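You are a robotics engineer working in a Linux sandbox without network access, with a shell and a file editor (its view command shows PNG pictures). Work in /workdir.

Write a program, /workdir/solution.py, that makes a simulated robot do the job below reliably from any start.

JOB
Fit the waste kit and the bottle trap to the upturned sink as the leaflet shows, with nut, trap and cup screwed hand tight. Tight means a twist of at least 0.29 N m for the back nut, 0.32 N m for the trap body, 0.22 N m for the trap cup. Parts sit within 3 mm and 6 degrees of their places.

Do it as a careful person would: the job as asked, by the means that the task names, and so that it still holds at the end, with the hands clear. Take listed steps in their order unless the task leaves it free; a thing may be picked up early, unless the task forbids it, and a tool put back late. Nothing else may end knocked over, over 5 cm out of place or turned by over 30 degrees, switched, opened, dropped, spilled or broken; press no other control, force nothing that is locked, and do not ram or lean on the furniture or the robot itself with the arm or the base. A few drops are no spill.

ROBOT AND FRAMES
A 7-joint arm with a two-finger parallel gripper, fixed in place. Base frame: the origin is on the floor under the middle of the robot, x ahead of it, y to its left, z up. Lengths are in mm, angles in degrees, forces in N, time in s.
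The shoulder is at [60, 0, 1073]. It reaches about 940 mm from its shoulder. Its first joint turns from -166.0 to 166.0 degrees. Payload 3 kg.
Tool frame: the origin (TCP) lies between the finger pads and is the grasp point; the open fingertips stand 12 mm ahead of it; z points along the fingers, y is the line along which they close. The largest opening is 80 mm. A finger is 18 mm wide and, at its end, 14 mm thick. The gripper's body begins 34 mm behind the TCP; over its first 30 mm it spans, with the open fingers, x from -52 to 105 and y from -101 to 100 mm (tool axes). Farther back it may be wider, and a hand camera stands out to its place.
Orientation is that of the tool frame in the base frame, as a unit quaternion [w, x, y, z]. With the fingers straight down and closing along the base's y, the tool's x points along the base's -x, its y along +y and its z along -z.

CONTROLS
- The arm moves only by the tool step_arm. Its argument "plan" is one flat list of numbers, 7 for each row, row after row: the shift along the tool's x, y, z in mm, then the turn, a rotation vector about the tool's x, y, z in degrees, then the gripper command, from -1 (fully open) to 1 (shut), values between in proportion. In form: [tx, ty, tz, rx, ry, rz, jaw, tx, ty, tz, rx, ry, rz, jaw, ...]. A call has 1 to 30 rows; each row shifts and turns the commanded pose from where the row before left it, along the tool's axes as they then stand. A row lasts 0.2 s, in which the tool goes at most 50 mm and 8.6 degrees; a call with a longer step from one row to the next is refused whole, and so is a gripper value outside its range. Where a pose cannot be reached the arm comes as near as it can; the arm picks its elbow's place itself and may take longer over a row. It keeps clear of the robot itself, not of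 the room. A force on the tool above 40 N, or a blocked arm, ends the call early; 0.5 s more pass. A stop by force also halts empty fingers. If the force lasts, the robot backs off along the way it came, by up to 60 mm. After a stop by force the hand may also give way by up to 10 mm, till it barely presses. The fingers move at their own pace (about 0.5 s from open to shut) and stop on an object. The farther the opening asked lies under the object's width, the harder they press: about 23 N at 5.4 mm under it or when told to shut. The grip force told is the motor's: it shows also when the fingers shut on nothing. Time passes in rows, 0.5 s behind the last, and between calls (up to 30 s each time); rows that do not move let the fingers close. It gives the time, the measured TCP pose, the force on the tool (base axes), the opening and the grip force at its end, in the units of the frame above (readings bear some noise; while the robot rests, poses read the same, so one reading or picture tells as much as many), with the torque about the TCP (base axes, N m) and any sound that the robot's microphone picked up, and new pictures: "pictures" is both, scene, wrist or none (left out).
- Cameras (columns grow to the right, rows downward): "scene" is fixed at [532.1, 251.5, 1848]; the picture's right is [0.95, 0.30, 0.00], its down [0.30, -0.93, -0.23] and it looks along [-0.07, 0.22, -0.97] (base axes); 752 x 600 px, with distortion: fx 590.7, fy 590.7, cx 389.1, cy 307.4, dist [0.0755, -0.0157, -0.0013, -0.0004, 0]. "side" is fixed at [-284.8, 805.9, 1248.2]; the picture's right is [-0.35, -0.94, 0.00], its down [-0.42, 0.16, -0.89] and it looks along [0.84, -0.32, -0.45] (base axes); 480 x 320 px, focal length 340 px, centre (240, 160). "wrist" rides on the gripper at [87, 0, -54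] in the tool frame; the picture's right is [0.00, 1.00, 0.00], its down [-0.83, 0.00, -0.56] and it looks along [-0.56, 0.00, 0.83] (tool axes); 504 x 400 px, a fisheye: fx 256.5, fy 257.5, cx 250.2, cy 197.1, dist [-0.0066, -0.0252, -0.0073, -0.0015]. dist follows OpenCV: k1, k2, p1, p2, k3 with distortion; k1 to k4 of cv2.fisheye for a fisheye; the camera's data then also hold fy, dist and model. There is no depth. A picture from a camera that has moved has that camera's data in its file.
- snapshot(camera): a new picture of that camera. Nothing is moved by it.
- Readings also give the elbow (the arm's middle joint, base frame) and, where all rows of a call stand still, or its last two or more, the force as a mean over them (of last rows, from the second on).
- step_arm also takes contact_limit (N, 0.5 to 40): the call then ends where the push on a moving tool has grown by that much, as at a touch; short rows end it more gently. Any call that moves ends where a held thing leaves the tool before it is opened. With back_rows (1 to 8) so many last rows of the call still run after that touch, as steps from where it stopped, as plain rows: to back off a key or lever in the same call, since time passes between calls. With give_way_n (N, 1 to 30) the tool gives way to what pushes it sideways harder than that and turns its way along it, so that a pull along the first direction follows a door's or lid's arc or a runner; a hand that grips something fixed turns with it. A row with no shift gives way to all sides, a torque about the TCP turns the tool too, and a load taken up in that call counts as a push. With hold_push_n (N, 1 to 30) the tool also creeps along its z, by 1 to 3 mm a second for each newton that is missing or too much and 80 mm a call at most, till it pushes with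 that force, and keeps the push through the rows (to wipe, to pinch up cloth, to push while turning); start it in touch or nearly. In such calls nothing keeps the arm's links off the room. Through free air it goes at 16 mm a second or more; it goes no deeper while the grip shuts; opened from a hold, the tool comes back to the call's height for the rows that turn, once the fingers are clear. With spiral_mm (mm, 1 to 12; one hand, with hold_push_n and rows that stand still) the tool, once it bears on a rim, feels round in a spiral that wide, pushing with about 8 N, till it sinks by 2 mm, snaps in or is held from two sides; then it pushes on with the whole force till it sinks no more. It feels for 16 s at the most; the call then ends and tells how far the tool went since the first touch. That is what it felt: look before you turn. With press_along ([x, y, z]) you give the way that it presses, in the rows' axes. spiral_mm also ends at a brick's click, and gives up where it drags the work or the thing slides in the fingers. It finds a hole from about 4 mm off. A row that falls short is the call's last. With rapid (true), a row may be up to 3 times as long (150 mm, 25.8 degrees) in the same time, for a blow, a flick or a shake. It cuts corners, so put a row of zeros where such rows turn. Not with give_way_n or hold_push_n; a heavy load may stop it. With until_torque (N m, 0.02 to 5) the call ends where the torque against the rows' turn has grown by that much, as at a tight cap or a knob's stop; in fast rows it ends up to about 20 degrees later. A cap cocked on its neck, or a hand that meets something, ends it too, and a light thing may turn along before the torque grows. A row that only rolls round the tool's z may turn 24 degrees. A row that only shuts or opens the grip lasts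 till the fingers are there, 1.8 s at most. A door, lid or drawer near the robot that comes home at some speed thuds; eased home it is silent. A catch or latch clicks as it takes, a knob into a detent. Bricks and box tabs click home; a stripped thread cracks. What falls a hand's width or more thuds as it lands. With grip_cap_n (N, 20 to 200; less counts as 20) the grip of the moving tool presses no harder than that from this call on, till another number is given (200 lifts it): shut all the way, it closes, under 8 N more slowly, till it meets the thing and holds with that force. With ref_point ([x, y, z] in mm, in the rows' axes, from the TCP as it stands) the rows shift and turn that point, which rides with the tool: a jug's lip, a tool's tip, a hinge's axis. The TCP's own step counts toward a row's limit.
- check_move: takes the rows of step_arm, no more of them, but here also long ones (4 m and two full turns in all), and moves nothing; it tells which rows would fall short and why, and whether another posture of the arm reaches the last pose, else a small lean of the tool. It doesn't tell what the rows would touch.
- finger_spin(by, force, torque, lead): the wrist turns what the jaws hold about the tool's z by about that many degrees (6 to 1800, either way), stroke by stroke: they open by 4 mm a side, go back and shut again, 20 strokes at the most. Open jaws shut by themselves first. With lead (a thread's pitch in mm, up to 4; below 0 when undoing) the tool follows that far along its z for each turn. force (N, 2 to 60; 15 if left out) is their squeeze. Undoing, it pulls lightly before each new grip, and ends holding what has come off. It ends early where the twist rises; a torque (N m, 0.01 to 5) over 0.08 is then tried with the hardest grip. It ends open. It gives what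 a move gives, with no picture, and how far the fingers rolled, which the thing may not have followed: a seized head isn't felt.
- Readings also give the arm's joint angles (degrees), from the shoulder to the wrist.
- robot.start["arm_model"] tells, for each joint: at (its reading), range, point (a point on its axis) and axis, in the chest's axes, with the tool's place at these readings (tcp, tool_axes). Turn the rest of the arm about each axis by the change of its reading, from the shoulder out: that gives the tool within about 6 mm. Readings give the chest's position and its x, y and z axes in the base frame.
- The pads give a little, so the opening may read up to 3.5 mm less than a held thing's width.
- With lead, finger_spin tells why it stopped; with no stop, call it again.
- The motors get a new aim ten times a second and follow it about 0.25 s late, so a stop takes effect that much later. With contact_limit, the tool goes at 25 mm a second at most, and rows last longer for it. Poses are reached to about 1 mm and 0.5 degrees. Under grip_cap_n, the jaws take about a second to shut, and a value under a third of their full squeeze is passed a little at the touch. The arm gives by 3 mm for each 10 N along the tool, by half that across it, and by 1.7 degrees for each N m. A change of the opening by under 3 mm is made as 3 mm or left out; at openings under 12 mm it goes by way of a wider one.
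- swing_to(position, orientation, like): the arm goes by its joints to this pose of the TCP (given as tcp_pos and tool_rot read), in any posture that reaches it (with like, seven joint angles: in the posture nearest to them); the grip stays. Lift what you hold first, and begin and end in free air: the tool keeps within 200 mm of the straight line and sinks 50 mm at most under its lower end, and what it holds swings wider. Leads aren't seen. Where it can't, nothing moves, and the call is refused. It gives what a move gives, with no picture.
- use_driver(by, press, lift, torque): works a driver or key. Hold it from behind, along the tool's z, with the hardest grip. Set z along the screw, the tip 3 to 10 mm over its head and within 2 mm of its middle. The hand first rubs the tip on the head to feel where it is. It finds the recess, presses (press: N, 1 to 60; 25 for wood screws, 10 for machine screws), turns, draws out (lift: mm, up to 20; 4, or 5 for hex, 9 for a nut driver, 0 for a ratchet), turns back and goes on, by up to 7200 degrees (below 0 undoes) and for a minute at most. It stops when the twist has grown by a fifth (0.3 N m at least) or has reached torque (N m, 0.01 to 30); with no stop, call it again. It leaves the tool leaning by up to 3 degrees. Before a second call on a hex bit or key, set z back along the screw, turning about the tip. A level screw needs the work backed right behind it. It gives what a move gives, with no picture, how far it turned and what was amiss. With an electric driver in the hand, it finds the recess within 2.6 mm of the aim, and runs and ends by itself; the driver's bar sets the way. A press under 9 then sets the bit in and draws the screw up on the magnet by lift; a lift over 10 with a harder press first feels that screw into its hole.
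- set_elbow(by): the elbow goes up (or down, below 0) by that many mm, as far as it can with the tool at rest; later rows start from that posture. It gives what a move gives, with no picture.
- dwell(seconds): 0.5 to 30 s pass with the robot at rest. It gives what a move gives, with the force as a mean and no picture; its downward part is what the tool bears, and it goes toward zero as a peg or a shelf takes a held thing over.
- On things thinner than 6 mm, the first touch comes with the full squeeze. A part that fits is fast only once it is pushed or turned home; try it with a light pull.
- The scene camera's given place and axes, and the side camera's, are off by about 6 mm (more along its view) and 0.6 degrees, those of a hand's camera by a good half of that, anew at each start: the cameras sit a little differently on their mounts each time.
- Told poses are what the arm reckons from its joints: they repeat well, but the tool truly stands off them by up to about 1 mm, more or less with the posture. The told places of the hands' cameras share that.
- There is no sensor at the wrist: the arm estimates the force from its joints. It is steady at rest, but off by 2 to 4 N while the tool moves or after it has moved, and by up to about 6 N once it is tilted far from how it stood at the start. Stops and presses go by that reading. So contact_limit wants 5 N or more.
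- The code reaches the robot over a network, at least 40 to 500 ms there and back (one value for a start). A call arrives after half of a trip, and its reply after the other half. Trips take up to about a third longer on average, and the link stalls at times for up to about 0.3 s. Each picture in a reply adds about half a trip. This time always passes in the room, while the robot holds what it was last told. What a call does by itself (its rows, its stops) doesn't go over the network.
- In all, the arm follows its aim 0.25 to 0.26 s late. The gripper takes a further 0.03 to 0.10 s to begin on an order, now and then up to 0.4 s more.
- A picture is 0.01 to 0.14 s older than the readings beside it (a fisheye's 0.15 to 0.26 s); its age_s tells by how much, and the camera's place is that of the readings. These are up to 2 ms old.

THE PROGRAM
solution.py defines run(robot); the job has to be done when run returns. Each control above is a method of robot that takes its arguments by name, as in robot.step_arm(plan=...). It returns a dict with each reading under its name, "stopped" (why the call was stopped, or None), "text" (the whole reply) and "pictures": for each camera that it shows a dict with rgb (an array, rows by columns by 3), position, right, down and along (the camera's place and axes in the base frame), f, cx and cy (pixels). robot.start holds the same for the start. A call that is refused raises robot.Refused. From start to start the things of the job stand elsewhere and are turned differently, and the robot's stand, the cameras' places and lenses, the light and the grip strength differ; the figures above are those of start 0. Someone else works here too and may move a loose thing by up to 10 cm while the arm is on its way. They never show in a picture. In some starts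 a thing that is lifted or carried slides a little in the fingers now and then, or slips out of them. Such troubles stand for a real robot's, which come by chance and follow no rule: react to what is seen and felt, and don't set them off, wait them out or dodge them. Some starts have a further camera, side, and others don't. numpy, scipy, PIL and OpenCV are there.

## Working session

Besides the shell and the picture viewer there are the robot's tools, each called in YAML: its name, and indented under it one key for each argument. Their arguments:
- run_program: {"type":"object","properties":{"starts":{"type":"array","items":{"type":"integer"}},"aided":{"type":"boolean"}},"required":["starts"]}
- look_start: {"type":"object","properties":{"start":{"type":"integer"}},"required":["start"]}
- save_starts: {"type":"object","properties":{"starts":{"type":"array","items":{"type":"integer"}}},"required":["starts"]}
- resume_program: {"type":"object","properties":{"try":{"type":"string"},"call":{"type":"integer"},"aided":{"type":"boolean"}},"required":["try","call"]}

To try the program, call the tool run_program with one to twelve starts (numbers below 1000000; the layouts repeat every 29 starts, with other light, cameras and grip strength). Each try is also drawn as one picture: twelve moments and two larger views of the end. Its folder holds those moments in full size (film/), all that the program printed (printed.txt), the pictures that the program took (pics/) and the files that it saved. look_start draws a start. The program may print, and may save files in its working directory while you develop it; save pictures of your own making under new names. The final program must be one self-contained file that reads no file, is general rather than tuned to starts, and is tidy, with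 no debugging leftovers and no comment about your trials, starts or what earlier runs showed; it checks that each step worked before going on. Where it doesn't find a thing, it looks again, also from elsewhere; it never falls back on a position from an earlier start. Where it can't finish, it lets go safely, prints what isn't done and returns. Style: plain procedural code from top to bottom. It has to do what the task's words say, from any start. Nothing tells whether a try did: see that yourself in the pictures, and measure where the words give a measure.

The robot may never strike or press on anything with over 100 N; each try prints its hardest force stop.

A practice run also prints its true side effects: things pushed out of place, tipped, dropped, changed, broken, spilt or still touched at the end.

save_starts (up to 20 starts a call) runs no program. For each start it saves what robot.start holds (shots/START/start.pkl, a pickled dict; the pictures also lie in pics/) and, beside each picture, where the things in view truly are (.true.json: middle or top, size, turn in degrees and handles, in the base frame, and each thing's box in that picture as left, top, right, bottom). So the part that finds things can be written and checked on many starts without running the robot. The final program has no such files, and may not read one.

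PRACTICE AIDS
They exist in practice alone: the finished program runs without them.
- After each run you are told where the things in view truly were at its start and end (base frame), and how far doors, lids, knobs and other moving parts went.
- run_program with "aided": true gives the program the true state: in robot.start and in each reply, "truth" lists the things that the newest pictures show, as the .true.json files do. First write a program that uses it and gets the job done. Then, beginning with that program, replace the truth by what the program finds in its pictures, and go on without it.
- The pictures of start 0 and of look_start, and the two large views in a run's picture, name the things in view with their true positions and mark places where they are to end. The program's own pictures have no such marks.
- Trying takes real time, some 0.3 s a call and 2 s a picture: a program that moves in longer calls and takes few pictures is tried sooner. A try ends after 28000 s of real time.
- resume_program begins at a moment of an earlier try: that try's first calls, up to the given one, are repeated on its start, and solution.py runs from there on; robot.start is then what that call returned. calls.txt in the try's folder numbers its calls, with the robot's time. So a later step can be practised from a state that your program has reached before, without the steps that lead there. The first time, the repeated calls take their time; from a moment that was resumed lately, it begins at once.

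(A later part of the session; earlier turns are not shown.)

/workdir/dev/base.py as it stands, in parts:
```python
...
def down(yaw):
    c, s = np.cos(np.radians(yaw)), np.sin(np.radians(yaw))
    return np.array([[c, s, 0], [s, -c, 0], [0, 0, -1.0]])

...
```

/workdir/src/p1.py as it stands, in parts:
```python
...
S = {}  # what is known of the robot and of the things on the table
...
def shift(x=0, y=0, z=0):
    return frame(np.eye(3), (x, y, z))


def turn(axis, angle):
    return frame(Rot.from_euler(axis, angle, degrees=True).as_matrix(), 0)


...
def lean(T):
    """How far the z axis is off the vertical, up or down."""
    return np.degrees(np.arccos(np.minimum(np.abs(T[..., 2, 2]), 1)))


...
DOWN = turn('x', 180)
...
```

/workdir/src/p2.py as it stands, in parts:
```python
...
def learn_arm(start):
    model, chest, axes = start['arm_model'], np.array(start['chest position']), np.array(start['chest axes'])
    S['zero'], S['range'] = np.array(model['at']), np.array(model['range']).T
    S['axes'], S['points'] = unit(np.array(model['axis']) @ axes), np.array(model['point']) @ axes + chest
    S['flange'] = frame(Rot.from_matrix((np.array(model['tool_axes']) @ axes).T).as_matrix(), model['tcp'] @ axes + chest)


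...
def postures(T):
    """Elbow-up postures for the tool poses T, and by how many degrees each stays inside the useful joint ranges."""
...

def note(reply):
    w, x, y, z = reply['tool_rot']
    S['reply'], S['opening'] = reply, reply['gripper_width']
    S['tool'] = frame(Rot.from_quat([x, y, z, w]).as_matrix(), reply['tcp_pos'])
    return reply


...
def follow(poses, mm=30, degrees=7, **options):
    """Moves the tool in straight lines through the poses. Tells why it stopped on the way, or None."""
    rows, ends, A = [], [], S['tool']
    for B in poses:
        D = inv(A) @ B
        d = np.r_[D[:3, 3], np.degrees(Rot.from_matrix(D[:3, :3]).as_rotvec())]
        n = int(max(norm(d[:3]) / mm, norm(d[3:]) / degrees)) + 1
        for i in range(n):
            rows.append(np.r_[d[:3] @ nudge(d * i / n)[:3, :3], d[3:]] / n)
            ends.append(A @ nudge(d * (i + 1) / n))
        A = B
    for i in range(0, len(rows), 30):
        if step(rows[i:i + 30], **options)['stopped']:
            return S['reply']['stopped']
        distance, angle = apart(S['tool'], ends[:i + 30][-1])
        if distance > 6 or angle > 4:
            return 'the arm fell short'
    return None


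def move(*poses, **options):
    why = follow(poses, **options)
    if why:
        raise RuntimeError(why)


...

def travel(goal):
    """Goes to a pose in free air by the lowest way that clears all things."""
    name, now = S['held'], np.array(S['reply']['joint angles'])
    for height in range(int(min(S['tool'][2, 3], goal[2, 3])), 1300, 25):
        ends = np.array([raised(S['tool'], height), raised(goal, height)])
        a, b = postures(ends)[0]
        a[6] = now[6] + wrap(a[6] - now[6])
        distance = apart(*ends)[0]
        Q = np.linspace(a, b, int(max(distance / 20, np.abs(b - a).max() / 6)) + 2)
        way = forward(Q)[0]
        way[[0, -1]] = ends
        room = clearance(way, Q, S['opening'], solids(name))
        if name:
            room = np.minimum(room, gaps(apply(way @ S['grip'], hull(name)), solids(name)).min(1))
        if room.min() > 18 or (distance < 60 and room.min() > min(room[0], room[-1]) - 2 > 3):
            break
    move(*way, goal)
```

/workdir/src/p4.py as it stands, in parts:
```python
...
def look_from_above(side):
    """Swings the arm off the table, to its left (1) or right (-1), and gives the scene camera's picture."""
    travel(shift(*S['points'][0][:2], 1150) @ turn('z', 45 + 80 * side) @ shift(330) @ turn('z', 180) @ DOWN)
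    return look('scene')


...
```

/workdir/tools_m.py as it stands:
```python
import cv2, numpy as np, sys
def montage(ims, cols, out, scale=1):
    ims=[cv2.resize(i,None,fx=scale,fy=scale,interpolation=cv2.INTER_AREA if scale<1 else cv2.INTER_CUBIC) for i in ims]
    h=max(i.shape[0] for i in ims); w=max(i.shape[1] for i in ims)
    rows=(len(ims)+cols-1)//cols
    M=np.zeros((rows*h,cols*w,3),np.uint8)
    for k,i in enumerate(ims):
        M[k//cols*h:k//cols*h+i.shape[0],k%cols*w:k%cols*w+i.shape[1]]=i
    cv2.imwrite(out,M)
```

run_program:
  starts: [58,66,68,69,70,72,75,80,81,82,84,86]
  aided: true

```text
start 58: the program crashed; ended at 7 s after 1 calls; force stops 0; side effects: none; picture: runs/018_start58/film.png
truly, at the start (base frame, mm): rubber seal middle [254.0, 693.0, 762.0], turned -45.0 degrees; overflow collar middle [185.0, 622.0, 762.0], turned 120.0 degrees; slip washer middle [325.0, 764.0, 762.0], turned -45.0 degrees; dip tube middle [793.0, 285.0, 789.0], turned 2.0 degrees; cup seal middle [615.0, 333.0, 762.0], turned -45.0 degrees; back nut middle [322.0, 480.0, 758.0], turned 58.0 degrees; trap body middle [722.0, 459.0, 780.0], turned -138.0 degrees; trap cup middle [708.0, 176.0, 777.0], turned 0.0 degrees; upturned sink middle [497.0, 578.0, 835.0], turned -45.0 degrees
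truly, at the end (base frame, mm): rubber seal middle [254.0, 693.0, 762.0], turned -45.0 degrees; overflow collar middle [185.0, 622.0, 762.0], turned 120.0 degrees; slip washer middle [325.0, 764.0, 762.0], turned -45.0 degrees; dip tube middle [793.0, 285.0, 789.0], turned 2.0 degrees; cup seal middle [615.0, 333.0, 762.0], turned -45.0 degrees; back nut middle [322.0, 480.0, 758.0], turned 58.0 degrees; trap body middle [722.0, 459.0, 780.0], turned -138.0 degrees; trap cup middle [708.0, 176.0, 777.0], turned 0.0 degrees
Traceback (most recent call last):
  File "solution.py", line 658, in run
    scene = look_from_above(1 if S['reply']['joint angles'][0] > 45 else -1)
  File "solution.py", line 590, in look_from_above
    travel(shift(*S['points'][0][:2], 1150) @ turn('z', 45 + 80 * side) @ shift(330) @ turn('z', 180) @ DOWN)
    ~~~~~~^^^^^^^^^^^^^^^^^^^^^^^^^^^^^^^^^^^^^^^^^^^^^^^^^^^^^^^^^^^^^^^^^^^^^^^^^^^^^^^^^^^^^^^^^^^^^^^^^^^
  File "solution.py", line 308, in travel
    move(*way, goal)
    ~~~~^^^^^^^^^^^^
  File "solution.py", line 274, in move
    raise RuntimeError(why)
RuntimeError: the arm fell short

start 66: the program ran to its end; ended at 132 s after 45 calls; force stops 0; side effects: none; picture: runs/018_start66/film.png
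truly, at the start (base frame, mm): rubber seal middle [290.0, 516.0, 762.0], turned -45.0 degrees; overflow collar middle [211.0, 567.0, 762.0], turned 50.0 degrees; slip washer middle [361.0, 587.0, 762.0], turned -45.0 degrees; dip tube middle [835.0, 355.0, 756.0], turned 133.0 degrees; cup seal middle [651.0, 156.0, 762.0], turned -45.0 degrees; back nut middle [257.0, 426.0, 759.0], turned 119.0 degrees; trap body middle [816.0, 223.0, 780.0], turned 103.0 degrees; trap cup middle [742.0, 36.0, 777.0], turned 114.0 degrees; upturned sink middle [533.0, 401.0, 835.0], turned -45.0 degrees
truly, at the end (base frame, mm): rubber seal middle [290.0, 516.0, 762.0], turned -45.0 degrees; overflow collar middle [211.0, 567.0, 762.0], turned 50.0 degrees; slip washer middle [361.0, 587.0, 762.0], turned -45.0 degrees; dip tube middle [835.0, 355.0, 756.0], turned 133.0 degrees; cup seal middle [651.0, 156.0, 762.0], turned -45.0 degrees; back nut middle [257.0, 426.0, 759.0], turned 119.0 degrees; trap body middle [816.0, 223.0, 780.0], turned 103.0 degrees; trap cup middle [742.0, 36.0, 777.0], turned 114.0 degrees; upturned sink middle [533.0, 401.0, 835.0], turned -45.0 degrees; sink kit board middle [509.0, 382.0, 750.0], turned -45.0 degrees
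bench True [536.42 402.65 852.01] -44.920051343884964 [515.18 380.37 752.01] -44.961836424921664 [659.47 589.05 740.01] -59.10182596745927 61.74813650265695
calib True [530.36 403.04 851.99] -44.92936557277482 [509.12 380.76 751.98] {'wrist': array([ 2.66,  8.61, -0.89, -0.25,  0.16,  0.04]), 'scene': array([-3.22,  3.53,  0.25, -0.45, -0.2 ,  0.04])}
t 131.7

start 68: the program ran to its end; ended at 118 s after 45 calls; force stops 0; side effects: none; picture: runs/018_start68/film.png
truly, at the start (base frame, mm): rubber seal middle [184.0, 622.0, 762.0], turned -45.0 degrees; overflow collar middle [88.0, 597.0, 762.0], turned -40.0 degrees; slip washer middle [254.0, 693.0, 762.0], turned -45.0 degrees; dip tube middle [598.0, 351.0, 789.0], turned -31.0 degrees; cup seal middle [544.0, 262.0, 762.0], turned -45.0 degrees; back nut middle [261.0, 851.0, 759.0], turned 72.0 degrees; trap body middle [744.0, 388.0, 771.0], turned -141.0 degrees; trap cup middle [568.0, 104.0, 777.0], turned -59.0 degrees; upturned sink middle [426.0, 507.0, 835.0], turned -45.0 degrees; sink kit board middle [403.0, 488.0, 750.0], turned -45.0 degrees
truly, at the end (base frame, mm): rubber seal middle [184.0, 622.0, 762.0], turned -45.0 degrees; overflow collar middle [88.0, 597.0, 762.0], turned -40.0 degrees; slip washer middle [254.0, 693.0, 762.0], turned -45.0 degrees; dip tube middle [598.0, 351.0, 789.0], turned -31.0 degrees; cup seal middle [544.0, 262.0, 762.0], turned -45.0 degrees; back nut middle [261.0, 851.0, 759.0], turned 72.0 degrees; trap body middle [744.0, 388.0, 771.0], turned -141.0 degrees; trap cup middle [568.0, 104.0, 777.0], turned -59.0 degrees; upturned sink middle [426.0, 507.0, 835.0], turned -45.0 degrees; sink kit board middle [403.0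, 488.0, 750.0], turned -45.0 degrees
bench True [419.19 502.72 852.01] -45.21970890064857 [396.48 481.4  752.01] -45.18895146854588 [609.24 695.67 740.01] -52.54184191740386 61.423953961086
calib True [423.63 509.27 852.  ] -45.175247787599815 [400.94 487.94 752.  ] {'wrist': array([-1.64,  3.05,  3.54,  0.2 ,  0.16,  0.13]), 'scene': array([-4.57,  0.52,  5.76, -0.  , -0.33,  0.06])}
t 117.6

start 69: the program ran to its end; ended at 116 s after 45 calls; force stops 0; side effects: none; picture: runs/018_start69/film.png
truly, at the start (base frame, mm): rubber seal middle [148.0, 658.0, 762.0], turned -45.0 degrees; overflow collar middle [62.0, 829.0, 762.0], turned -35.0 degrees; slip washer middle [219.0, 728.0, 762.0], turned -45.0 degrees; dip tube middle [676.0, 211.0, 789.0], turned 133.0 degrees; cup seal middle [509.0, 297.0, 762.0], turned -45.0 degrees; back nut middle [3.0, 711.0, 759.0], turned -23.0 degrees; trap body middle [695.0, 444.0, 775.0], turned 116.0 degrees; trap cup middle [590.0, 354.0, 777.0], turned -160.0 degrees
truly, at the end (base frame, mm): rubber seal middle [148.0, 658.0, 762.0], turned -45.0 degrees; overflow collar middle [62.0, 829.0, 762.0], turned -35.0 degrees; slip washer middle [219.0, 728.0, 762.0], turned -45.0 degrees; dip tube middle [676.0, 211.0, 789.0], turned 133.0 degrees; cup seal middle [509.0, 297.0, 762.0], turned -45.0 degrees; back nut middle [3.0, 711.0, 759.0], turned -23.0 degrees; trap body middle [695.0, 444.0, 775.0], turned 116.0 degrees; trap cup middle [590.0, 354.0, 777.0], turned -160.0 degrees; upturned sink middle [391.0, 542.0, 835.0], turned -45.0 degrees; sink kit board middle [368.0, 523.0, 750.0], turned -45.0 degrees
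bench True [388.77 541.31 852.  ] -44.67394900246998 [367.77 519.56 752.  ] -44.69082956277189 [460.1  772.62 740.  ] -52.85430826127828 58.455530313250705
calib True [389.4  544.24 851.99] -45.03019042103678 [368.26 522.62 751.99] {'wrist': array([-1.14,  0.05, -4.19,  0.35,  0.03, -0.06]), 'scene': array([-3.88, -1.05, -8.28,  0.16, -0.04,  0.38])}
t 115.6

start 70: the program crashed; ended at 7 s after 1 calls; force stops 0; side effects: none; picture: runs/018_start70/film.png
truly, at the start (base frame, mm): rubber seal middle [148.0, 516.0, 762.0], turned -45.0 degrees; overflow collar middle [199.0, 721.0, 762.0], turned -158.0 degrees; slip washer middle [219.0, 587.0, 762.0], turned -45.0 degrees; dip tube middle [748.0, 143.0, 789.0], turned -17.0 degrees; cup seal middle [509.0, 156.0, 762.0], turned -45.0 degrees; back nut middle [314.0, 670.0, 757.0], turned 164.0 degrees; trap body middle [719.0, 280.0, 775.0], turned 116.0 degrees; trap cup middle [641.0, 98.0, 777.0], turned 150.0 degrees; upturned sink middle [391.0, 401.0, 835.0], turned -45.0 degrees; sink kit board middle [368.0, 382.0, 750.0], turned -45.0 degrees
truly, at the end (base frame, mm): rubber seal middle [148.0, 516.0, 762.0], turned -45.0 degrees; overflow collar middle [199.0, 721.0, 762.0], turned -158.0 degrees; slip washer middle [219.0, 587.0, 762.0], turned -45.0 degrees; dip tube middle [748.0, 143.0, 789.0], turned -17.0 degrees; cup seal middle [509.0, 156.0, 762.0], turned -45.0 degrees; back nut middle [314.0, 670.0, 757.0], turned 164.0 degrees; trap body middle [719.0, 280.0, 775.0], turned 116.0 degrees; trap cup middle [641.0, 98.0, 777.0], turned 150.0 degrees
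Traceback (most recent call last):
  File "solution.py", line 658, in run
    scene = look_from_above(1 if S['reply']['joint angles'][0] > 45 else -1)
  File "solution.py", line 590, in look_from_above
    travel(shift(*S['points'][0][:2], 1150) @ turn('z', 45 + 80 * side) @ shift(330) @ turn('z', 180) @ DOWN)
    ~~~~~~^^^^^^^^^^^^^^^^^^^^^^^^^^^^^^^^^^^^^^^^^^^^^^^^^^^^^^^^^^^^^^^^^^^^^^^^^^^^^^^^^^^^^^^^^^^^^^^^^^^
  File "solution.py", line 308, in travel
    move(*way, goal)
    ~~~~^^^^^^^^^^^^
  File "solution.py", line 274, in move
    raise RuntimeError(why)
RuntimeError: the arm fell short

start 72: the program ran to its end; ended at 119 s after 45 calls; force stops 0; side effects: none; picture: runs/018_start72/film.png
truly, at the start (base frame, mm): rubber seal middle [219.0, 587.0, 762.0], turned -45.0 degrees; overflow collar middle [195.0, 738.0, 762.0], turned 126.0 degrees; slip washer middle [290.0, 658.0, 762.0], turned -45.0 degrees; dip tube middle [822.0, 260.0, 789.0], turned -112.0 degrees; cup seal middle [580.0, 226.0, 762.0], turned -45.0 degrees; back nut middle [69.0, 714.0, 757.0], turned 37.0 degrees; trap body middle [776.0, 160.0, 775.0], turned 159.0 degrees; trap cup middle [609.0, 88.0, 777.0], turned -61.0 degrees
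truly, at the end (base frame, mm): rubber seal middle [219.0, 587.0, 762.0], turned -45.0 degrees; overflow collar middle [195.0, 738.0, 762.0], turned 126.0 degrees; slip washer middle [290.0, 658.0, 762.0], turned -45.0 degrees; dip tube middle [822.0, 260.0, 789.0], turned -112.0 degrees; cup seal middle [580.0, 226.0, 762.0], turned -45.0 degrees; back nut middle [69.0, 714.0, 757.0], turned 37.0 degrees; trap body middle [776.0, 160.0, 775.0], turned 159.0 degrees; trap cup middle [609.0, 88.0, 777.0], turned -61.0 degrees; upturned sink middle [462.0, 471.0, 835.0], turned -45.0 degrees
bench True [447.3  474.21 852.  ] -44.638138898907464 [425.72 453.09 752.  ] -44.60227712160062 [642.54 575.25 740.  ] -49.62878835742641 61.25992604672234
calib True [459.31 473.81 852.01] -45.447787197954604 [437.44 453.   752.01] {'wrist': array([ 1.27, -0.83,  5.74,  0.26,  0.27, -0.04]), 'scene': array([-6.93,  2.69, -9.22, -0.3 , -0.11,  0.84])}
t 118.8

start 75: the program ran to its end; ended at 126 s after 45 calls; force stops 0; side effects: none; picture: runs/018_start75/film.png
truly, at the start (base frame, mm): rubber seal middle [255.0, 552.0, 762.0], turned -45.0 degrees; overflow collar middle [192.0, 765.0, 761.0], turned 111.0 degrees; slip washer middle [325.0, 622.0, 762.0], turned -45.0 degrees; dip tube middle [660.0, 129.0, 789.0], turned 99.0 degrees; cup seal middle [615.0, 191.0, 762.0], turned -45.0 degrees; back nut middle [229.0, 461.0, 759.0], turned 151.0 degrees; trap body middle [711.0, 37.0, 776.0], turned -24.0 degrees; trap cup middle [436.0, 255.0, 777.0], turned -170.0 degrees; upturned sink middle [497.0, 436.0, 835.0], turned -45.0 degrees; sink kit board middle [474.0, 417.0, 750.0], turned -45.0 degrees
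truly, at the end (base frame, mm): rubber seal middle [255.0, 552.0, 762.0], turned -45.0 degrees; overflow collar middle [192.0, 765.0, 761.0], turned 111.0 degrees; slip washer middle [325.0, 622.0, 762.0], turned -45.0 degrees; dip tube middle [660.0, 129.0, 789.0], turned 99.0 degrees; cup seal middle [615.0, 191.0, 762.0], turned -45.0 degrees; back nut middle [229.0, 461.0, 759.0], turned 151.0 degrees; trap body middle [711.0, 37.0, 776.0], turned -24.0 degrees; trap cup middle [436.0, 255.0, 777.0], turned -170.0 degrees; upturned sink middle [497.0, 436.0, 835.0], turned -45.0 degrees; sink kit board middle [474.0, 417.0, 750.0], turned -45.0 degrees; sink leaflet middle [745.0, 607.0, 873.0], turned -33.0 degrees
bench True [487.69 435.49 852.  ] -45.083334310608066 [466.3  413.32 751.99] -44.828148967054524 [687.28 524.38 739.99] -33.13978195576844 60.74158764551139
calib True [495.41 438.92 851.99] -45.51510052013106 [473.86 416.92 751.99] {'wrist': array([ 1.27,  0.08, -4.16,  0.02,  0.25,  0.05]), 'scene': array([-1.44, -3.63,  0.77,  0.18, -0.29,  0.55])}
t 125.9

start 80: the program ran to its end; ended at 111 s after 44 calls; force stops 0; side effects: none; picture: runs/018_start80/film.png
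truly, at the start (base frame, mm): rubber seal middle [325.0, 622.0, 762.0], turned -45.0 degrees; overflow collar middle [273.0, 697.0, 762.0], turned 41.0 degrees; slip washer middle [396.0, 693.0, 762.0], turned -45.0 degrees; dip tube middle [844.0, 73.0, 757.0], turned -138.0 degrees; cup seal middle [686.0, 262.0, 762.0], turned -45.0 degrees; back nut middle [380.0, 447.0, 759.0], turned 180.0 degrees; trap body middle [569.0, 258.0, 779.0], turned -19.0 degrees; trap cup middle [671.0, 153.0, 777.0], turned 154.0 degrees
truly, at the end (base frame, mm): rubber seal middle [325.0, 622.0, 762.0], turned -45.0 degrees; overflow collar middle [273.0, 697.0, 762.0], turned 41.0 degrees; slip washer middle [396.0, 693.0, 762.0], turned -45.0 degrees; dip tube middle [844.0, 73.0, 757.0], turned -138.0 degrees; cup seal middle [686.0, 262.0, 762.0], turned -45.0 degrees; back nut middle [380.0, 447.0, 759.0], turned 180.0 degrees; trap body middle [569.0, 258.0, 779.0], turned -19.0 degrees; trap cup middle [671.0, 153.0, 777.0], turned 154.0 degrees; upturned sink middle [568.0, 507.0, 835.0], turned -45.0 degrees; sink kit board middle [544.0, 488.0, 750.0], turned -45.0 degrees
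bench True [573.39 508.36 852.  ] -45.69882692711107 [552.77 486.19 752.  ] -45.54480174485428 [828.16 589.92 740.  ] -32.616882091573586 56.99437986515763
calib True [567.03 507.93 851.99] -44.962136811874686 [546.7  485.5  751.99] {'wrist': array([ 1.06,  0.78, -4.61,  0.24, -0.26, -0.04]), 'scene': array([-0.81,  0.04,  1.75, -0.07,  0.27, -0.91])}
t 110.8

start 81: the program crashed; ended at 7 s after 1 calls; force stops 0; side effects: none; picture: runs/018_start81/film.png
truly, at the start (base frame, mm): rubber seal middle [325.0, 552.0, 762.0], turned -45.0 degrees; overflow collar middle [159.0, 626.0, 762.0], turned 46.0 degrees; slip washer middle [396.0, 622.0, 762.0], turned -45.0 degrees; dip tube middle [719.0, 261.0, 789.0], turned 83.0 degrees; cup seal middle [686.0, 191.0, 762.0], turned -45.0 degrees; back nut middle [215.0, 532.0, 759.0], turned -134.0 degrees; trap body middle [915.0, 299.0, 774.0], turned -13.0 degrees; trap cup middle [798.0, 67.0, 777.0], turned 92.0 degrees; upturned sink middle [568.0, 436.0, 835.0], turned -45.0 degrees; sink kit board middle [544.0, 417.0, 750.0], turned -45.0 degrees
truly, at the end (base frame, mm): rubber seal middle [325.0, 552.0, 762.0], turned -45.0 degrees; overflow collar middle [159.0, 626.0, 762.0], turned 46.0 degrees; slip washer middle [396.0, 622.0, 762.0], turned -45.0 degrees; dip tube middle [719.0, 261.0, 789.0], turned 83.0 degrees; cup seal middle [686.0, 191.0, 762.0], turned -45.0 degrees; back nut middle [215.0, 532.0, 759.0], turned -134.0 degrees; trap body middle [915.0, 299.0, 774.0], turned -13.0 degrees; trap cup middle [798.0, 67.0, 777.0], turned 92.0 degrees
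Traceback (most recent call last):
  File "solution.py", line 658, in run
    scene = look_from_above(1 if S['reply']['joint angles'][0] > 45 else -1)
  File "solution.py", line 590, in look_from_above
    travel(shift(*S['points'][0][:2], 1150) @ turn('z', 45 + 80 * side) @ shift(330) @ turn('z', 180) @ DOWN)
    ~~~~~~^^^^^^^^^^^^^^^^^^^^^^^^^^^^^^^^^^^^^^^^^^^^^^^^^^^^^^^^^^^^^^^^^^^^^^^^^^^^^^^^^^^^^^^^^^^^^^^^^^^
  File "solution.py", line 308, in travel
    move(*way, goal)
    ~~~~^^^^^^^^^^^^
  File "solution.py", line 274, in move
    raise RuntimeError(why)
RuntimeError: the arm fell short

start 82: the program crashed; ended at 8 s after 1 calls; force stops 0; side effects: none; picture: runs/018_start82/film.png
truly, at the start (base frame, mm): rubber seal middle [290.0, 516.0, 762.0], turned -45.0 degrees; overflow collar middle [201.0, 617.0, 762.0], turned -89.0 degrees; slip washer middle [360.0, 587.0, 762.0], turned -45.0 degrees; dip tube middle [816.0, 84.0, 789.0], turned -20.0 degrees; cup seal middle [650.0, 156.0, 762.0], turned -45.0 degrees; back nut middle [445.0, 660.0, 759.0], turned -81.0 degrees; trap body middle [766.0, 268.0, 780.0], turned 170.0 degrees; trap cup middle [907.0, 137.0, 774.0], turned -108.0 degrees; upturned sink middle [533.0, 401.0, 835.0], turned -45.0 degrees; sink kit board middle [509.0, 382.0, 750.0], turned -45.0 degrees
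truly, at the end (base frame, mm): rubber seal middle [290.0, 516.0, 762.0], turned -45.0 degrees; overflow collar middle [201.0, 617.0, 762.0], turned -89.0 degrees; slip washer middle [360.0, 587.0, 762.0], turned -45.0 degrees; dip tube middle [816.0, 84.0, 789.0], turned -20.0 degrees; cup seal middle [650.0, 156.0, 762.0], turned -45.0 degrees; back nut middle [445.0, 660.0, 759.0], turned -81.0 degrees; trap body middle [766.0, 268.0, 780.0], turned 170.0 degrees; trap cup middle [907.0, 137.0, 774.0], turned -108.0 degrees
Traceback (most recent call last):
  File "solution.py", line 658, in run
    scene = look_from_above(1 if S['reply']['joint angles'][0] > 45 else -1)
  File "solution.py", line 590, in look_from_above
    travel(shift(*S['points'][0][:2], 1150) @ turn('z', 45 + 80 * side) @ shift(330) @ turn('z', 180) @ DOWN)
    ~~~~~~^^^^^^^^^^^^^^^^^^^^^^^^^^^^^^^^^^^^^^^^^^^^^^^^^^^^^^^^^^^^^^^^^^^^^^^^^^^^^^^^^^^^^^^^^^^^^^^^^^^
  File "solution.py", line 308, in travel
    move(*way, goal)
    ~~~~^^^^^^^^^^^^
  File "solution.py", line 274, in move
    raise RuntimeError(why)
RuntimeError: the arm fell short

start 84: the program crashed; ended at 7 s after 1 calls; force stops 0; side effects: none; picture: runs/018_start84/film.png
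truly, at the start (base frame, mm): rubber seal middle [78.0, 658.0, 762.0], turned -45.0 degrees; overflow collar middle [86.0, 523.0, 762.0], turned -20.0 degrees; slip washer middle [148.0, 728.0, 762.0], turned -45.0 degrees; dip tube middle [407.0, 212.0, 789.0], turned -120.0 degrees; cup seal middle [438.0, 297.0, 762.0], turned -45.0 degrees; back nut middle [-7.0, 734.0, 759.0], turned 70.0 degrees; trap body middle [707.0, 318.0, 776.0], turned -65.0 degrees; trap cup middle [564.0, 146.0, 773.0], turned 75.0 degrees; upturned sink middle [320.0, 542.0, 835.0], turned -45.0 degrees
truly, at the end (base frame, mm): rubber seal middle [78.0, 658.0, 762.0], turned -45.0 degrees; overflow collar middle [86.0, 523.0, 762.0], turned -20.0 degrees; slip washer middle [148.0, 728.0, 762.0], turned -45.0 degrees; dip tube middle [407.0, 212.0, 789.0], turned -120.0 degrees; cup seal middle [438.0, 297.0, 762.0], turned -45.0 degrees; back nut middle [-7.0, 734.0, 759.0], turned 70.0 degrees; trap body middle [707.0, 318.0, 776.0], turned -65.0 degrees; trap cup middle [564.0, 146.0, 773.0], turned 75.0 degrees
Traceback (most recent call last):
  File "solution.py", line 658, in run
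    scene = look_from_above(1 if S['reply']['joint angles'][0] > 45 else -1)
  File "solution.py", line 590, in look_from_above
    travel(shift(*S['points'][0][:2], 1150) @ turn('z', 45 + 80 * side) @ shift(330) @ turn('z', 180) @ DOWN)
    ~~~~~~^^^^^^^^^^^^^^^^^^^^^^^^^^^^^^^^^^^^^^^^^^^^^^^^^^^^^^^^^^^^^^^^^^^^^^^^^^^^^^^^^^^^^^^^^^^^^^^^^^^
  File "solution.py", line 308, in travel
    move(*way, goal)
    ~~~~^^^^^^^^^^^^
  File "solution.py", line 274, in move
    raise RuntimeError(why)
RuntimeError: the arm fell short

start 86: the program ran to its end; ended at 121 s after 45 calls; force stops 0; side effects: none; picture: runs/018_start86/film.png
truly, at the start (base frame, mm): rubber seal middle [290.0, 587.0, 762.0], turned -45.0 degrees; overflow collar middle [252.0, 787.0, 762.0], turned -110.0 degrees; slip washer middle [361.0, 658.0, 762.0], turned -45.0 degrees; dip tube middle [851.0, 281.0, 789.0], turned 68.0 degrees; cup seal middle [651.0, 226.0, 762.0], turned -45.0 degrees; back nut middle [214.0, 534.0, 759.0], turned -138.0 degrees; trap body middle [754.0, 60.0, 776.0], turned 31.0 degrees; trap cup middle [744.0, 194.0, 777.0], turned -148.0 degrees
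truly, at the end (base frame, mm): rubber seal middle [290.0, 587.0, 762.0], turned -45.0 degrees; overflow collar middle [252.0, 787.0, 762.0], turned -110.0 degrees; slip washer middle [361.0, 658.0, 762.0], turned -45.0 degrees; dip tube middle [851.0, 281.0, 789.0], turned 68.0 degrees; cup seal middle [651.0, 226.0, 762.0], turned -45.0 degrees; back nut middle [214.0, 534.0, 759.0], turned -138.0 degrees; trap body middle [754.0, 60.0, 776.0], turned 31.0 degrees; trap cup middle [744.0, 194.0, 777.0], turned -148.0 degrees; upturned sink middle [533.0, 471.0, 835.0], turned -45.0 degrees; sink kit board middle [509.0, 453.0, 750.0], turned -45.0 degrees
bench True [530.48 470.15 852.01] -45.45348077795856 [509.5  449.14 752.01] -45.34794729479557 [712.76 637.73 740.01] -54.007050807098864 62.168287633975574
calib True [530.15 474.34 852.  ] -45.09273163575096 [509.31 453.2  752.  ] {'wrist': array([3.17, 0.35, 2.91, 0.42, 0.04, 0.08]), 'scene': array([-1.8 , -1.34,  5.36, -0.03, -0.18, -0.33])}
t 120.5
```

```bash
cd /workdir; cat runs/018_start58/calls.txt | cut -c1-1500; cat runs/018_start70/calls.txt | cut -c1-300; python3 - <<'E'
exec(open('/workdir/dev/o.py').read())
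print(S['range'], S['points'][0])
for side in (1,-1):
  for d in (330,380,420):
    T=shift(*S['points'][0][:2], 1150) @ turn('z', 45 + 80 * side) @ shift(d) @ turn('z', 180) @ DOWN
    print(postures(T[None]))
E
```

```text
1 6.5 s step_arm
1 7.1 s step_arm
[[-164.  -99. -164.    6. -164.  -33. -209.]
 [ 164.   99.  164.  174.  164.  179.  119.]] [  60.1    0.  1072.9]
(array([[124.99, -42.12,  -0.  , 145.07,  -0.01,  77.06,  -0.02]]), array([18.93]))
(array([[124.99, -32.44,  -0.  , 138.48,  -0.01,  73.96,  -0.01]]), array([25.52]))
(array([[124.99, -25.04,  -0.  , 132.59,  -0.01,  72.46,  -0.01]]), array([31.41]))
(array([[-35.01, -42.12,  -0.  , 145.07,  -0.01,  77.06,  -0.02]]), array([18.93]))
(array([[-35.01, -32.44,  -0.  , 138.48,  -0.01,  73.96,  -0.01]]), array([25.52]))
(array([[-35.01, -25.04,  -0.  , 132.59,  -0.01,  72.46,  -0.01]]), array([31.41]))
```

```bash
cd /workdir && cat > dev/d2.py <<'E'

def run(robot):
    np.set_printoptions(suppress=True, linewidth=200, precision=2)
    S.update(robot=robot, jaw=-1, held=None, at={}, fixtures=[], off={'wrist': np.zeros(6), 'scene': np.zeros(6)})
    learn_arm(robot.start); note(robot.start)
    print(robot.start['joint angles'], robot.start['tcp_pos'])
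    try:
        scene = look_from_above(1 if S['reply']['joint angles'][0] > 45 else -1)
    except RuntimeError as e:
        print(e, S['reply']['text'][:900])
E
cat src/p1.py src/p2.py src/p3.py src/p4.py dev/d2.py > solution.py
```

```text
(no output)
```

run_program:
  starts: [58,81]
  aided: true

```text
start 58: the program ran to its end; ended at 7 s after 1 calls; force stops 0; side effects: none; picture: runs/019_start58/film.png
truly, at the start (base frame, mm): rubber seal middle [254.0, 693.0, 762.0], turned -45.0 degrees; overflow collar middle [185.0, 622.0, 762.0], turned 120.0 degrees; slip washer middle [325.0, 764.0, 762.0], turned -45.0 degrees; dip tube middle [793.0, 285.0, 789.0], turned 2.0 degrees; cup seal middle [615.0, 333.0, 762.0], turned -45.0 degrees; back nut middle [322.0, 480.0, 758.0], turned 58.0 degrees; trap body middle [722.0, 459.0, 780.0], turned -138.0 degrees; trap cup middle [708.0, 176.0, 777.0], turned 0.0 degrees; upturned sink middle [497.0, 578.0, 835.0], turned -45.0 degrees
truly, at the end (base frame, mm): rubber seal middle [254.0, 693.0, 762.0], turned -45.0 degrees; overflow collar middle [185.0, 622.0, 762.0], turned 120.0 degrees; slip washer middle [325.0, 764.0, 762.0], turned -45.0 degrees; dip tube middle [793.0, 285.0, 789.0], turned 2.0 degrees; cup seal middle [615.0, 333.0, 762.0], turned -45.0 degrees; back nut middle [322.0, 480.0, 758.0], turned 58.0 degrees; trap body middle [722.0, 459.0, 780.0], turned -138.0 degrees; trap cup middle [708.0, 176.0, 777.0], turned 0.0 degrees
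[59.6, -16.8, 0.7, 126.1, 0.2, 70.7, 60.1] [290.0, 404.4, 1143.1]
the arm fell short t: 6.5
tcp_pos: [-103.5, 301.4, 1151.8]
tool_rot: [-0.001, 0.83, -0.557, 0.001]
wrist_force: [-0.9, -0.3, 0.2]
torque: [0.04, -0.18, 0.18]
gripper_width: 80.1
grasp_force: 0.1
joint angles: [162.1, -48.6, -32.5, 141.9, -24.2, 82.6, 30.2]
elbow: [254.9, -16.0, 1334.2]
out of reach, approached as far as the arm can: row 22 (row 22: the arm would meet the robot's body; short by 6.0 mm and 2.0 degrees)
joints allow a turn about the tool's z of: [0.0, -240.0]
chest position: [0.2, 0.1, 1072.9]
chest axes: [[1.0, 0.0, 0.0], [0.0, 1.0, 0.0], [0.0, 0.0, 1.0]]

start 81: the program ran to its end; ended at 7 s after 1 calls; force stops 0; side effects: none; picture: runs/019_start81/film.png
truly, at the start (base frame, mm): rubber seal middle [325.0, 552.0, 762.0], turned -45.0 degrees; overflow collar middle [159.0, 626.0, 762.0], turned 46.0 degrees; slip washer middle [396.0, 622.0, 762.0], turned -45.0 degrees; dip tube middle [719.0, 261.0, 789.0], turned 83.0 degrees; cup seal middle [686.0, 191.0, 762.0], turned -45.0 degrees; back nut middle [215.0, 532.0, 759.0], turned -134.0 degrees; trap body middle [915.0, 299.0, 774.0], turned -13.0 degrees; trap cup middle [798.0, 67.0, 777.0], turned 92.0 degrees; upturned sink middle [568.0, 436.0, 835.0], turned -45.0 degrees; sink kit board middle [544.0, 417.0, 750.0], turned -45.0 degrees
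truly, at the end (base frame, mm): rubber seal middle [325.0, 552.0, 762.0], turned -45.0 degrees; overflow collar middle [159.0, 626.0, 762.0], turned 46.0 degrees; slip washer middle [396.0, 622.0, 762.0], turned -45.0 degrees; dip tube middle [719.0, 261.0, 789.0], turned 83.0 degrees; cup seal middle [686.0, 191.0, 762.0], turned -45.0 degrees; back nut middle [215.0, 532.0, 759.0], turned -134.0 degrees; trap body middle [915.0, 299.0, 774.0], turned -13.0 degrees; trap cup middle [798.0, 67.0, 777.0], turned 92.0 degrees
[59.5, -12.4, 0.8, 127.6, 0.2, 64.8, 60.0] [299.3, 420.1, 1103.2]
the arm fell short t: 6.7
tcp_pos: [-102.2, 305.6, 1149.5]
tool_rot: [0.0, 0.826, -0.564, 0.0]
wrist_force: [0.9, 0.3, 0.2]
torque: [0.01, 0.25, -0.01]
gripper_width: 80.0
grasp_force: 0.0
joint angles: [161.1, -47.8, -32.6, 141.9, -23.8, 81.7, 30.1]
elbow: [252.0, -19.0, 1337.1]
out of reach, approached as far as the arm can: row 22 (row 22: the arm would meet the robot's body; short by 9.0 mm and 3.0 degrees)
joints allow a turn about the tool's z of: [0.0, -240.0]
chest position: [-0.0, 0.0, 1072.9]
chest axes: [[1.0, 0.0, -0.0001], [0.0, 1.0, 0.0], [0.0001, 0.0, 1.0]]
```

```bash
cd /workdir && python3 - <<'E'
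s=open('src/p2.py').read()
s=s.replace('''def travel(goal):
    """Goes to a pose in free air by the lowest way that clears all things."""
    name, now''','''def route(goal):
    """The lowest way to a pose that clears all things: up, across by the joints, and down."""
    name, now''')
s=s.replace('''            break
    move(*way, goal)
''','''            break
    return [*way, goal]


def travel(goal):
    """Goes to a pose in free air, and keeps the elbow up."""
    why = follow(route(goal))
    if why == SHORT or abs(S['reply']['joint angles'][2]) > 20 > lean(goal) and not why:
        note(S['robot'].set_elbow(by=100))
    if why == SHORT:
        why = follow(route(goal))
    if why:
        raise RuntimeError(why)
''')
s=s.replace("return 'the arm fell short'","return SHORT").replace('''def note(reply)''','''SHORT = 'the arm fell short'


def note(reply)''')
open('src/p2.py','w').write(s)
s=open('src/p4.py').read()
s=s.replace("turn('z', 45 + 80 * side) @ shift(330)","turn('z', 40 + 75 * side) @ shift(430)")
open('src/p4.py','w').write(s)
E
cat src/p1.py src/p2.py src/p3.py src/p4.py dev/d1.py > solution.py
```

```text
(no output)
```

run_program:
  starts: [58,70,81,82,84,67,77,60]
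  aided: true

```text
start 58: the program ran to its end; ended at 115 s after 47 calls; force stops 0; side effects: none; picture: runs/020_start58/film.png
truly, at the start (base frame, mm): rubber seal middle [254.0, 693.0, 762.0], turned -45.0 degrees; overflow collar middle [185.0, 622.0, 762.0], turned 120.0 degrees; slip washer middle [325.0, 764.0, 762.0], turned -45.0 degrees; dip tube middle [793.0, 285.0, 789.0], turned 2.0 degrees; cup seal middle [615.0, 333.0, 762.0], turned -45.0 degrees; back nut middle [322.0, 480.0, 758.0], turned 58.0 degrees; trap body middle [722.0, 459.0, 780.0], turned -138.0 degrees; trap cup middle [708.0, 176.0, 777.0], turned 0.0 degrees; upturned sink middle [497.0, 578.0, 835.0], turned -45.0 degrees
truly, at the end (base frame, mm): rubber seal middle [254.0, 693.0, 762.0], turned -45.0 degrees; overflow collar middle [185.0, 622.0, 762.0], turned 120.0 degrees; slip washer middle [325.0, 764.0, 762.0], turned -45.0 degrees; dip tube middle [793.0, 285.0, 789.0], turned 2.0 degrees; cup seal middle [615.0, 333.0, 762.0], turned -45.0 degrees; back nut middle [322.0, 480.0, 758.0], turned 58.0 degrees; trap body middle [722.0, 459.0, 780.0], turned -138.0 degrees; trap cup middle [708.0, 176.0, 777.0], turned 0.0 degrees
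bench True [498.21 588.32 852.  ] -45.131144932507176 [477.6 567.  752. ] -44.96925756196397 [773.77 654.02 740.  ] -38.57754987644114 62.03673477105319
calib True [494.87 579.92 852.  ] -45.133246919705535 [474.26 558.6  751.99] {'wrist': array([-0.71, -0.3 , -1.65,  0.59,  0.21,  0.17]), 'scene': array([  4.31,   5.01, -12.7 ,  -0.01,  -0.27,   0.07])}
t 115.1

start 70: the program ran to its end; ended at 132 s after 52 calls; force stops 0; side effects: none; picture: runs/020_start70/film.png
truly, at the start (base frame, mm): rubber seal middle [148.0, 516.0, 762.0], turned -45.0 degrees; overflow collar middle [199.0, 721.0, 762.0], turned -158.0 degrees; slip washer middle [219.0, 587.0, 762.0], turned -45.0 degrees; dip tube middle [748.0, 143.0, 789.0], turned -17.0 degrees; cup seal middle [509.0, 156.0, 762.0], turned -45.0 degrees; back nut middle [314.0, 670.0, 757.0], turned 164.0 degrees; trap body middle [719.0, 280.0, 775.0], turned 116.0 degrees; trap cup middle [641.0, 98.0, 777.0], turned 150.0 degrees; upturned sink middle [391.0, 401.0, 835.0], turned -45.0 degrees; sink kit board middle [368.0, 382.0, 750.0], turned -45.0 degrees
truly, at the end (base frame, mm): rubber seal middle [148.0, 516.0, 762.0], turned -45.0 degrees; overflow collar middle [199.0, 721.0, 762.0], turned -158.0 degrees; slip washer middle [219.0, 587.0, 762.0], turned -45.0 degrees; dip tube middle [748.0, 143.0, 789.0], turned -17.0 degrees; cup seal middle [509.0, 156.0, 762.0], turned -45.0 degrees; back nut middle [314.0, 670.0, 757.0], turned 164.0 degrees; trap body middle [719.0, 280.0, 775.0], turned 116.0 degrees; trap cup middle [641.0, 98.0, 777.0], turned 150.0 degrees; upturned sink middle [391.0, 401.0, 835.0], turned -45.0 degrees; sink kit board middle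 [368.0, 382.0, 750.0], turned -45.0 degrees
bench True [382.19 401.9  852.  ] -44.85478786266328 [360.9  379.71 751.99] -44.49272242142356 [632.68 522.44 740.  ] -33.7951839021718 61.8819599261789
calib True [389.12 403.18 852.  ] -45.28150827603936 [367.67 381.16 751.99] {'wrist': array([-4.77,  2.  ,  2.45,  0.1 , -0.23, -0.13]), 'scene': array([ 2.24, -2.36,  2.  , -0.  , -0.35,  0.56])}
t 131.3

start 81: the program ran to its end; ended at 123 s after 49 calls; force stops 0; side effects: none; picture: runs/020_start81/film.png
truly, at the start (base frame, mm): rubber seal middle [325.0, 552.0, 762.0], turned -45.0 degrees; overflow collar middle [159.0, 626.0, 762.0], turned 46.0 degrees; slip washer middle [396.0, 622.0, 762.0], turned -45.0 degrees; dip tube middle [719.0, 261.0, 789.0], turned 83.0 degrees; cup seal middle [686.0, 191.0, 762.0], turned -45.0 degrees; back nut middle [215.0, 532.0, 759.0], turned -134.0 degrees; trap body middle [915.0, 299.0, 774.0], turned -13.0 degrees; trap cup middle [798.0, 67.0, 777.0], turned 92.0 degrees; upturned sink middle [568.0, 436.0, 835.0], turned -45.0 degrees; sink kit board middle [544.0, 417.0, 750.0], turned -45.0 degrees
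truly, at the end (base frame, mm): rubber seal middle [325.0, 552.0, 762.0], turned -45.0 degrees; overflow collar middle [159.0, 626.0, 762.0], turned 46.0 degrees; slip washer middle [396.0, 622.0, 762.0], turned -45.0 degrees; dip tube middle [719.0, 261.0, 789.0], turned 83.0 degrees; cup seal middle [686.0, 191.0, 762.0], turned -45.0 degrees; back nut middle [215.0, 532.0, 759.0], turned -134.0 degrees; trap body middle [915.0, 299.0, 774.0], turned -13.0 degrees; trap cup middle [798.0, 67.0, 777.0], turned 92.0 degrees; upturned sink middle [568.0, 436.0, 835.0], turned -45.0 degrees
bench True [566.72 437.76 852.  ] -44.7666788350729 [545.15 415.84 751.99] -44.87966590236246 [672.79 605.33 740.  ] -36.42955969958062 58.24188175853386
calib True [565.01 439.34 852.  ] -45.09686170961794 [543.32 417.54 752.  ] {'wrist': array([ 3.48,  1.73,  1.91,  0.25,  0.02, -0.1 ]), 'scene': array([-3.44,  0.78, -6.32,  0.08,  0.12,  0.29])}
t 123.0

start 82: the program ran to its end; ended at 116 s after 46 calls; force stops 0; side effects: none; picture: runs/020_start82/film.png
truly, at the start (base frame, mm): rubber seal middle [290.0, 516.0, 762.0], turned -45.0 degrees; overflow collar middle [201.0, 617.0, 762.0], turned -89.0 degrees; slip washer middle [360.0, 587.0, 762.0], turned -45.0 degrees; dip tube middle [816.0, 84.0, 789.0], turned -20.0 degrees; cup seal middle [650.0, 156.0, 762.0], turned -45.0 degrees; back nut middle [445.0, 660.0, 759.0], turned -81.0 degrees; trap body middle [766.0, 268.0, 780.0], turned 170.0 degrees; trap cup middle [907.0, 137.0, 774.0], turned -108.0 degrees; upturned sink middle [533.0, 401.0, 835.0], turned -45.0 degrees; sink kit board middle [509.0, 382.0, 750.0], turned -45.0 degrees
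truly, at the end (base frame, mm): rubber seal middle [290.0, 516.0, 762.0], turned -45.0 degrees; overflow collar middle [201.0, 617.0, 762.0], turned -89.0 degrees; slip washer middle [360.0, 587.0, 762.0], turned -45.0 degrees; dip tube middle [816.0, 84.0, 789.0], turned -20.0 degrees; cup seal middle [650.0, 156.0, 762.0], turned -45.0 degrees; back nut middle [445.0, 660.0, 759.0], turned -81.0 degrees; trap body middle [766.0, 268.0, 780.0], turned 170.0 degrees; trap cup middle [907.0, 137.0, 774.0], turned -108.0 degrees; upturned sink middle [533.0, 401.0, 835.0], turned -45.0 degrees; sink kit board middle [509.0, 382.0, 750.0], turned -45.0 degrees
bench True [522.05 408.5  852.  ] -44.9144768826788 [500.87 387.19 752.  ] -44.904482577475974 [595.45 650.71 740.  ] -46.748513620556515 61.948556757028605
calib True [531.05 402.62 851.99] -45.651170243240976 [509.59 381.58 751.99] {'wrist': array([ 0.55,  1.99, -3.46,  0.16,  0.1 , -0.03]), 'scene': array([-10.08,  -1.19,  -0.45,  -0.16,  -0.06,   0.75])}
t 116.2

start 84: the program ran to its end; ended at 124 s after 48 calls; force stops 0; side effects: none; picture: runs/020_start84/film.png
truly, at the start (base frame, mm): rubber seal middle [78.0, 658.0, 762.0], turned -45.0 degrees; overflow collar middle [86.0, 523.0, 762.0], turned -20.0 degrees; slip washer middle [148.0, 728.0, 762.0], turned -45.0 degrees; dip tube middle [407.0, 212.0, 789.0], turned -120.0 degrees; cup seal middle [438.0, 297.0, 762.0], turned -45.0 degrees; back nut middle [-7.0, 734.0, 759.0], turned 70.0 degrees; trap body middle [707.0, 318.0, 776.0], turned -65.0 degrees; trap cup middle [564.0, 146.0, 773.0], turned 75.0 degrees; upturned sink middle [320.0, 542.0, 835.0], turned -45.0 degrees
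truly, at the end (base frame, mm): rubber seal middle [78.0, 658.0, 762.0], turned -45.0 degrees; overflow collar middle [86.0, 523.0, 762.0], turned -20.0 degrees; slip washer middle [148.0, 728.0, 762.0], turned -45.0 degrees; dip tube middle [407.0, 212.0, 789.0], turned -120.0 degrees; cup seal middle [438.0, 297.0, 762.0], turned -45.0 degrees; back nut middle [-7.0, 734.0, 759.0], turned 70.0 degrees; trap body middle [707.0, 318.0, 776.0], turned -65.0 degrees; trap cup middle [564.0, 146.0, 773.0], turned 75.0 degrees
bench True [317.55 546.07 852.  ] -45.76467610489943 [296.15 525.81 752.  ] -45.46479418631662 [590.37 651.61 740.  ] -28.513224551321255 60.9998630793346
calib True [316.8  544.52 852.01] -45.00228478451924 [295.67 523.97 752.01] {'wrist': array([1.25, 1.22, 4.77, 0.12, 0.24, 0.29]), 'scene': array([  3.33,  -0.39, -10.61,   0.09,   0.09,  -0.78])}
t 123.8

start 67: the program ran to its end; ended at 126 s after 50 calls; force stops 0; side effects: none; picture: runs/020_start67/film.png
truly, at the start (base frame, mm): rubber seal middle [255.0, 693.0, 762.0], turned -45.0 degrees; overflow collar middle [165.0, 651.0, 762.0], turned -17.0 degrees; slip washer middle [325.0, 764.0, 762.0], turned -45.0 degrees; dip tube middle [701.0, 347.0, 789.0], turned 4.0 degrees; cup seal middle [615.0, 332.0, 762.0], turned -45.0 degrees; back nut middle [128.0, 779.0, 759.0], turned 157.0 degrees; trap body middle [664.0, 247.0, 780.0], turned 25.0 degrees; trap cup middle [746.0, 187.0, 773.0], turned -126.0 degrees; upturned sink middle [497.0, 577.0, 835.0], turned -45.0 degrees
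truly, at the end (base frame, mm): rubber seal middle [255.0, 693.0, 762.0], turned -45.0 degrees; overflow collar middle [165.0, 651.0, 762.0], turned -17.0 degrees; slip washer middle [325.0, 764.0, 762.0], turned -45.0 degrees; dip tube middle [701.0, 347.0, 789.0], turned 4.0 degrees; cup seal middle [615.0, 332.0, 762.0], turned -45.0 degrees; back nut middle [128.0, 779.0, 759.0], turned 157.0 degrees; trap body middle [664.0, 247.0, 780.0], turned 25.0 degrees; trap cup middle [746.0, 187.0, 773.0], turned -126.0 degrees
bench True [499.75 580.85 851.99] -45.51060464571552 [478.99 559.35 751.99] -45.32714176189984 [642.07 789.07 739.99] -35.55851684179244 61.280692483504325
calib True [494.66 580.02 852.  ] -45.367691041438256 [473.95 558.48 751.99] {'wrist': array([-0.77,  2.15, -1.14, -0.01,  0.18,  0.16]), 'scene': array([-2.12, -1.07, -0.58,  0.02, -0.18, -0.1 ])}
t 125.8

start 77: the program ran to its end; ended at 128 s after 47 calls; force stops 0; side effects: none; picture: runs/020_start77/film.png
truly, at the start (base frame, mm): rubber seal middle [219.0, 658.0, 762.0], turned -45.0 degrees; overflow collar middle [144.0, 807.0, 762.0], turned -44.0 degrees; slip washer middle [290.0, 728.0, 762.0], turned -45.0 degrees; dip tube middle [791.0, 316.0, 789.0], turned -126.0 degrees; cup seal middle [580.0, 297.0, 762.0], turned -45.0 degrees; back nut middle [259.0, 489.0, 759.0], turned -157.0 degrees; trap body middle [675.0, 383.0, 780.0], turned 57.0 degrees; trap cup middle [713.0, 156.0, 774.0], turned 23.0 degrees; upturned sink middle [462.0, 542.0, 835.0], turned -45.0 degrees; sink kit board middle [438.0, 523.0, 750.0], turned -45.0 degrees
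truly, at the end (base frame, mm): rubber seal middle [219.0, 658.0, 762.0], turned -45.0 degrees; overflow collar middle [144.0, 807.0, 762.0], turned -44.0 degrees; slip washer middle [290.0, 728.0, 762.0], turned -45.0 degrees; dip tube middle [791.0, 316.0, 789.0], turned -126.0 degrees; cup seal middle [580.0, 297.0, 762.0], turned -45.0 degrees; back nut middle [259.0, 489.0, 759.0], turned -157.0 degrees; trap body middle [675.0, 383.0, 780.0], turned 57.0 degrees; trap cup middle [713.0, 156.0, 774.0], turned 23.0 degrees
bench True [451.76 548.47 852.01] -44.81414645310683 [430.   526.85 752.  ] -44.73593482620982 [577.03 664.31 740.01] -50.410995695486754 58.268381376717315
calib True [459.21 545.08 851.98] -44.88552792963367 [437.43 523.48 751.97] {'wrist': array([ 0.63,  3.63, -9.67,  0.6 ,  0.16,  0.08]), 'scene': array([ 5.7 , -3.41, -1.41, -0.39,  0.19,  0.06])}
t 127.2

start 60: the program ran to its end; ended at 129 s after 53 calls; force stops 0; side effects: none; picture: runs/020_start60/film.png
truly, at the start (base frame, mm): rubber seal middle [148.0, 516.0, 762.0], turned -45.0 degrees; overflow collar middle [176.0, 734.0, 762.0], turned 133.0 degrees; slip washer middle [219.0, 587.0, 762.0], turned -45.0 degrees; dip tube middle [541.0, 36.0, 789.0], turned -105.0 degrees; cup seal middle [509.0, 156.0, 762.0], turned -45.0 degrees; back nut middle [149.0, 393.0, 759.0], turned -121.0 degrees; trap body middle [718.0, 253.0, 778.0], turned -9.0 degrees; trap cup middle [378.0, 158.0, 777.0], turned 129.0 degrees; upturned sink middle [391.0, 401.0, 835.0], turned -45.0 degrees; sink kit board middle [368.0, 382.0, 750.0], turned -45.0 degrees
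truly, at the end (base frame, mm): rubber seal middle [148.0, 516.0, 762.0], turned -45.0 degrees; overflow collar middle [176.0, 734.0, 762.0], turned 133.0 degrees; slip washer middle [219.0, 587.0, 762.0], turned -45.0 degrees; dip tube middle [541.0, 36.0, 789.0], turned -105.0 degrees; cup seal middle [509.0, 156.0, 762.0], turned -45.0 degrees; back nut middle [149.0, 393.0, 759.0], turned -121.0 degrees; trap body middle [718.0, 253.0, 778.0], turned -9.0 degrees; trap cup middle [378.0, 158.0, 777.0], turned 129.0 degrees; upturned sink middle [391.0, 401.0, 835.0], turned -45.0 degrees; sink kit board middle [368.0, 382.0, 750.0], turned -45.0 degrees
bench True [383.28 403.35 852.01] -44.89206260848637 [361.88 382.   752.01] -44.95566386360318 [443.9  666.11 740.01] -58.24620311495696 59.93318496869736
calib True [388.75 403.05 851.99] -45.32222979247428 [367.18 381.87 751.99] {'wrist': array([ 3.47,  1.85, -2.22, -0.19,  0.36,  0.07]), 'scene': array([-2.  ,  3.9 ,  2.44, -0.19, -0.02,  0.44])}
t 128.5
```

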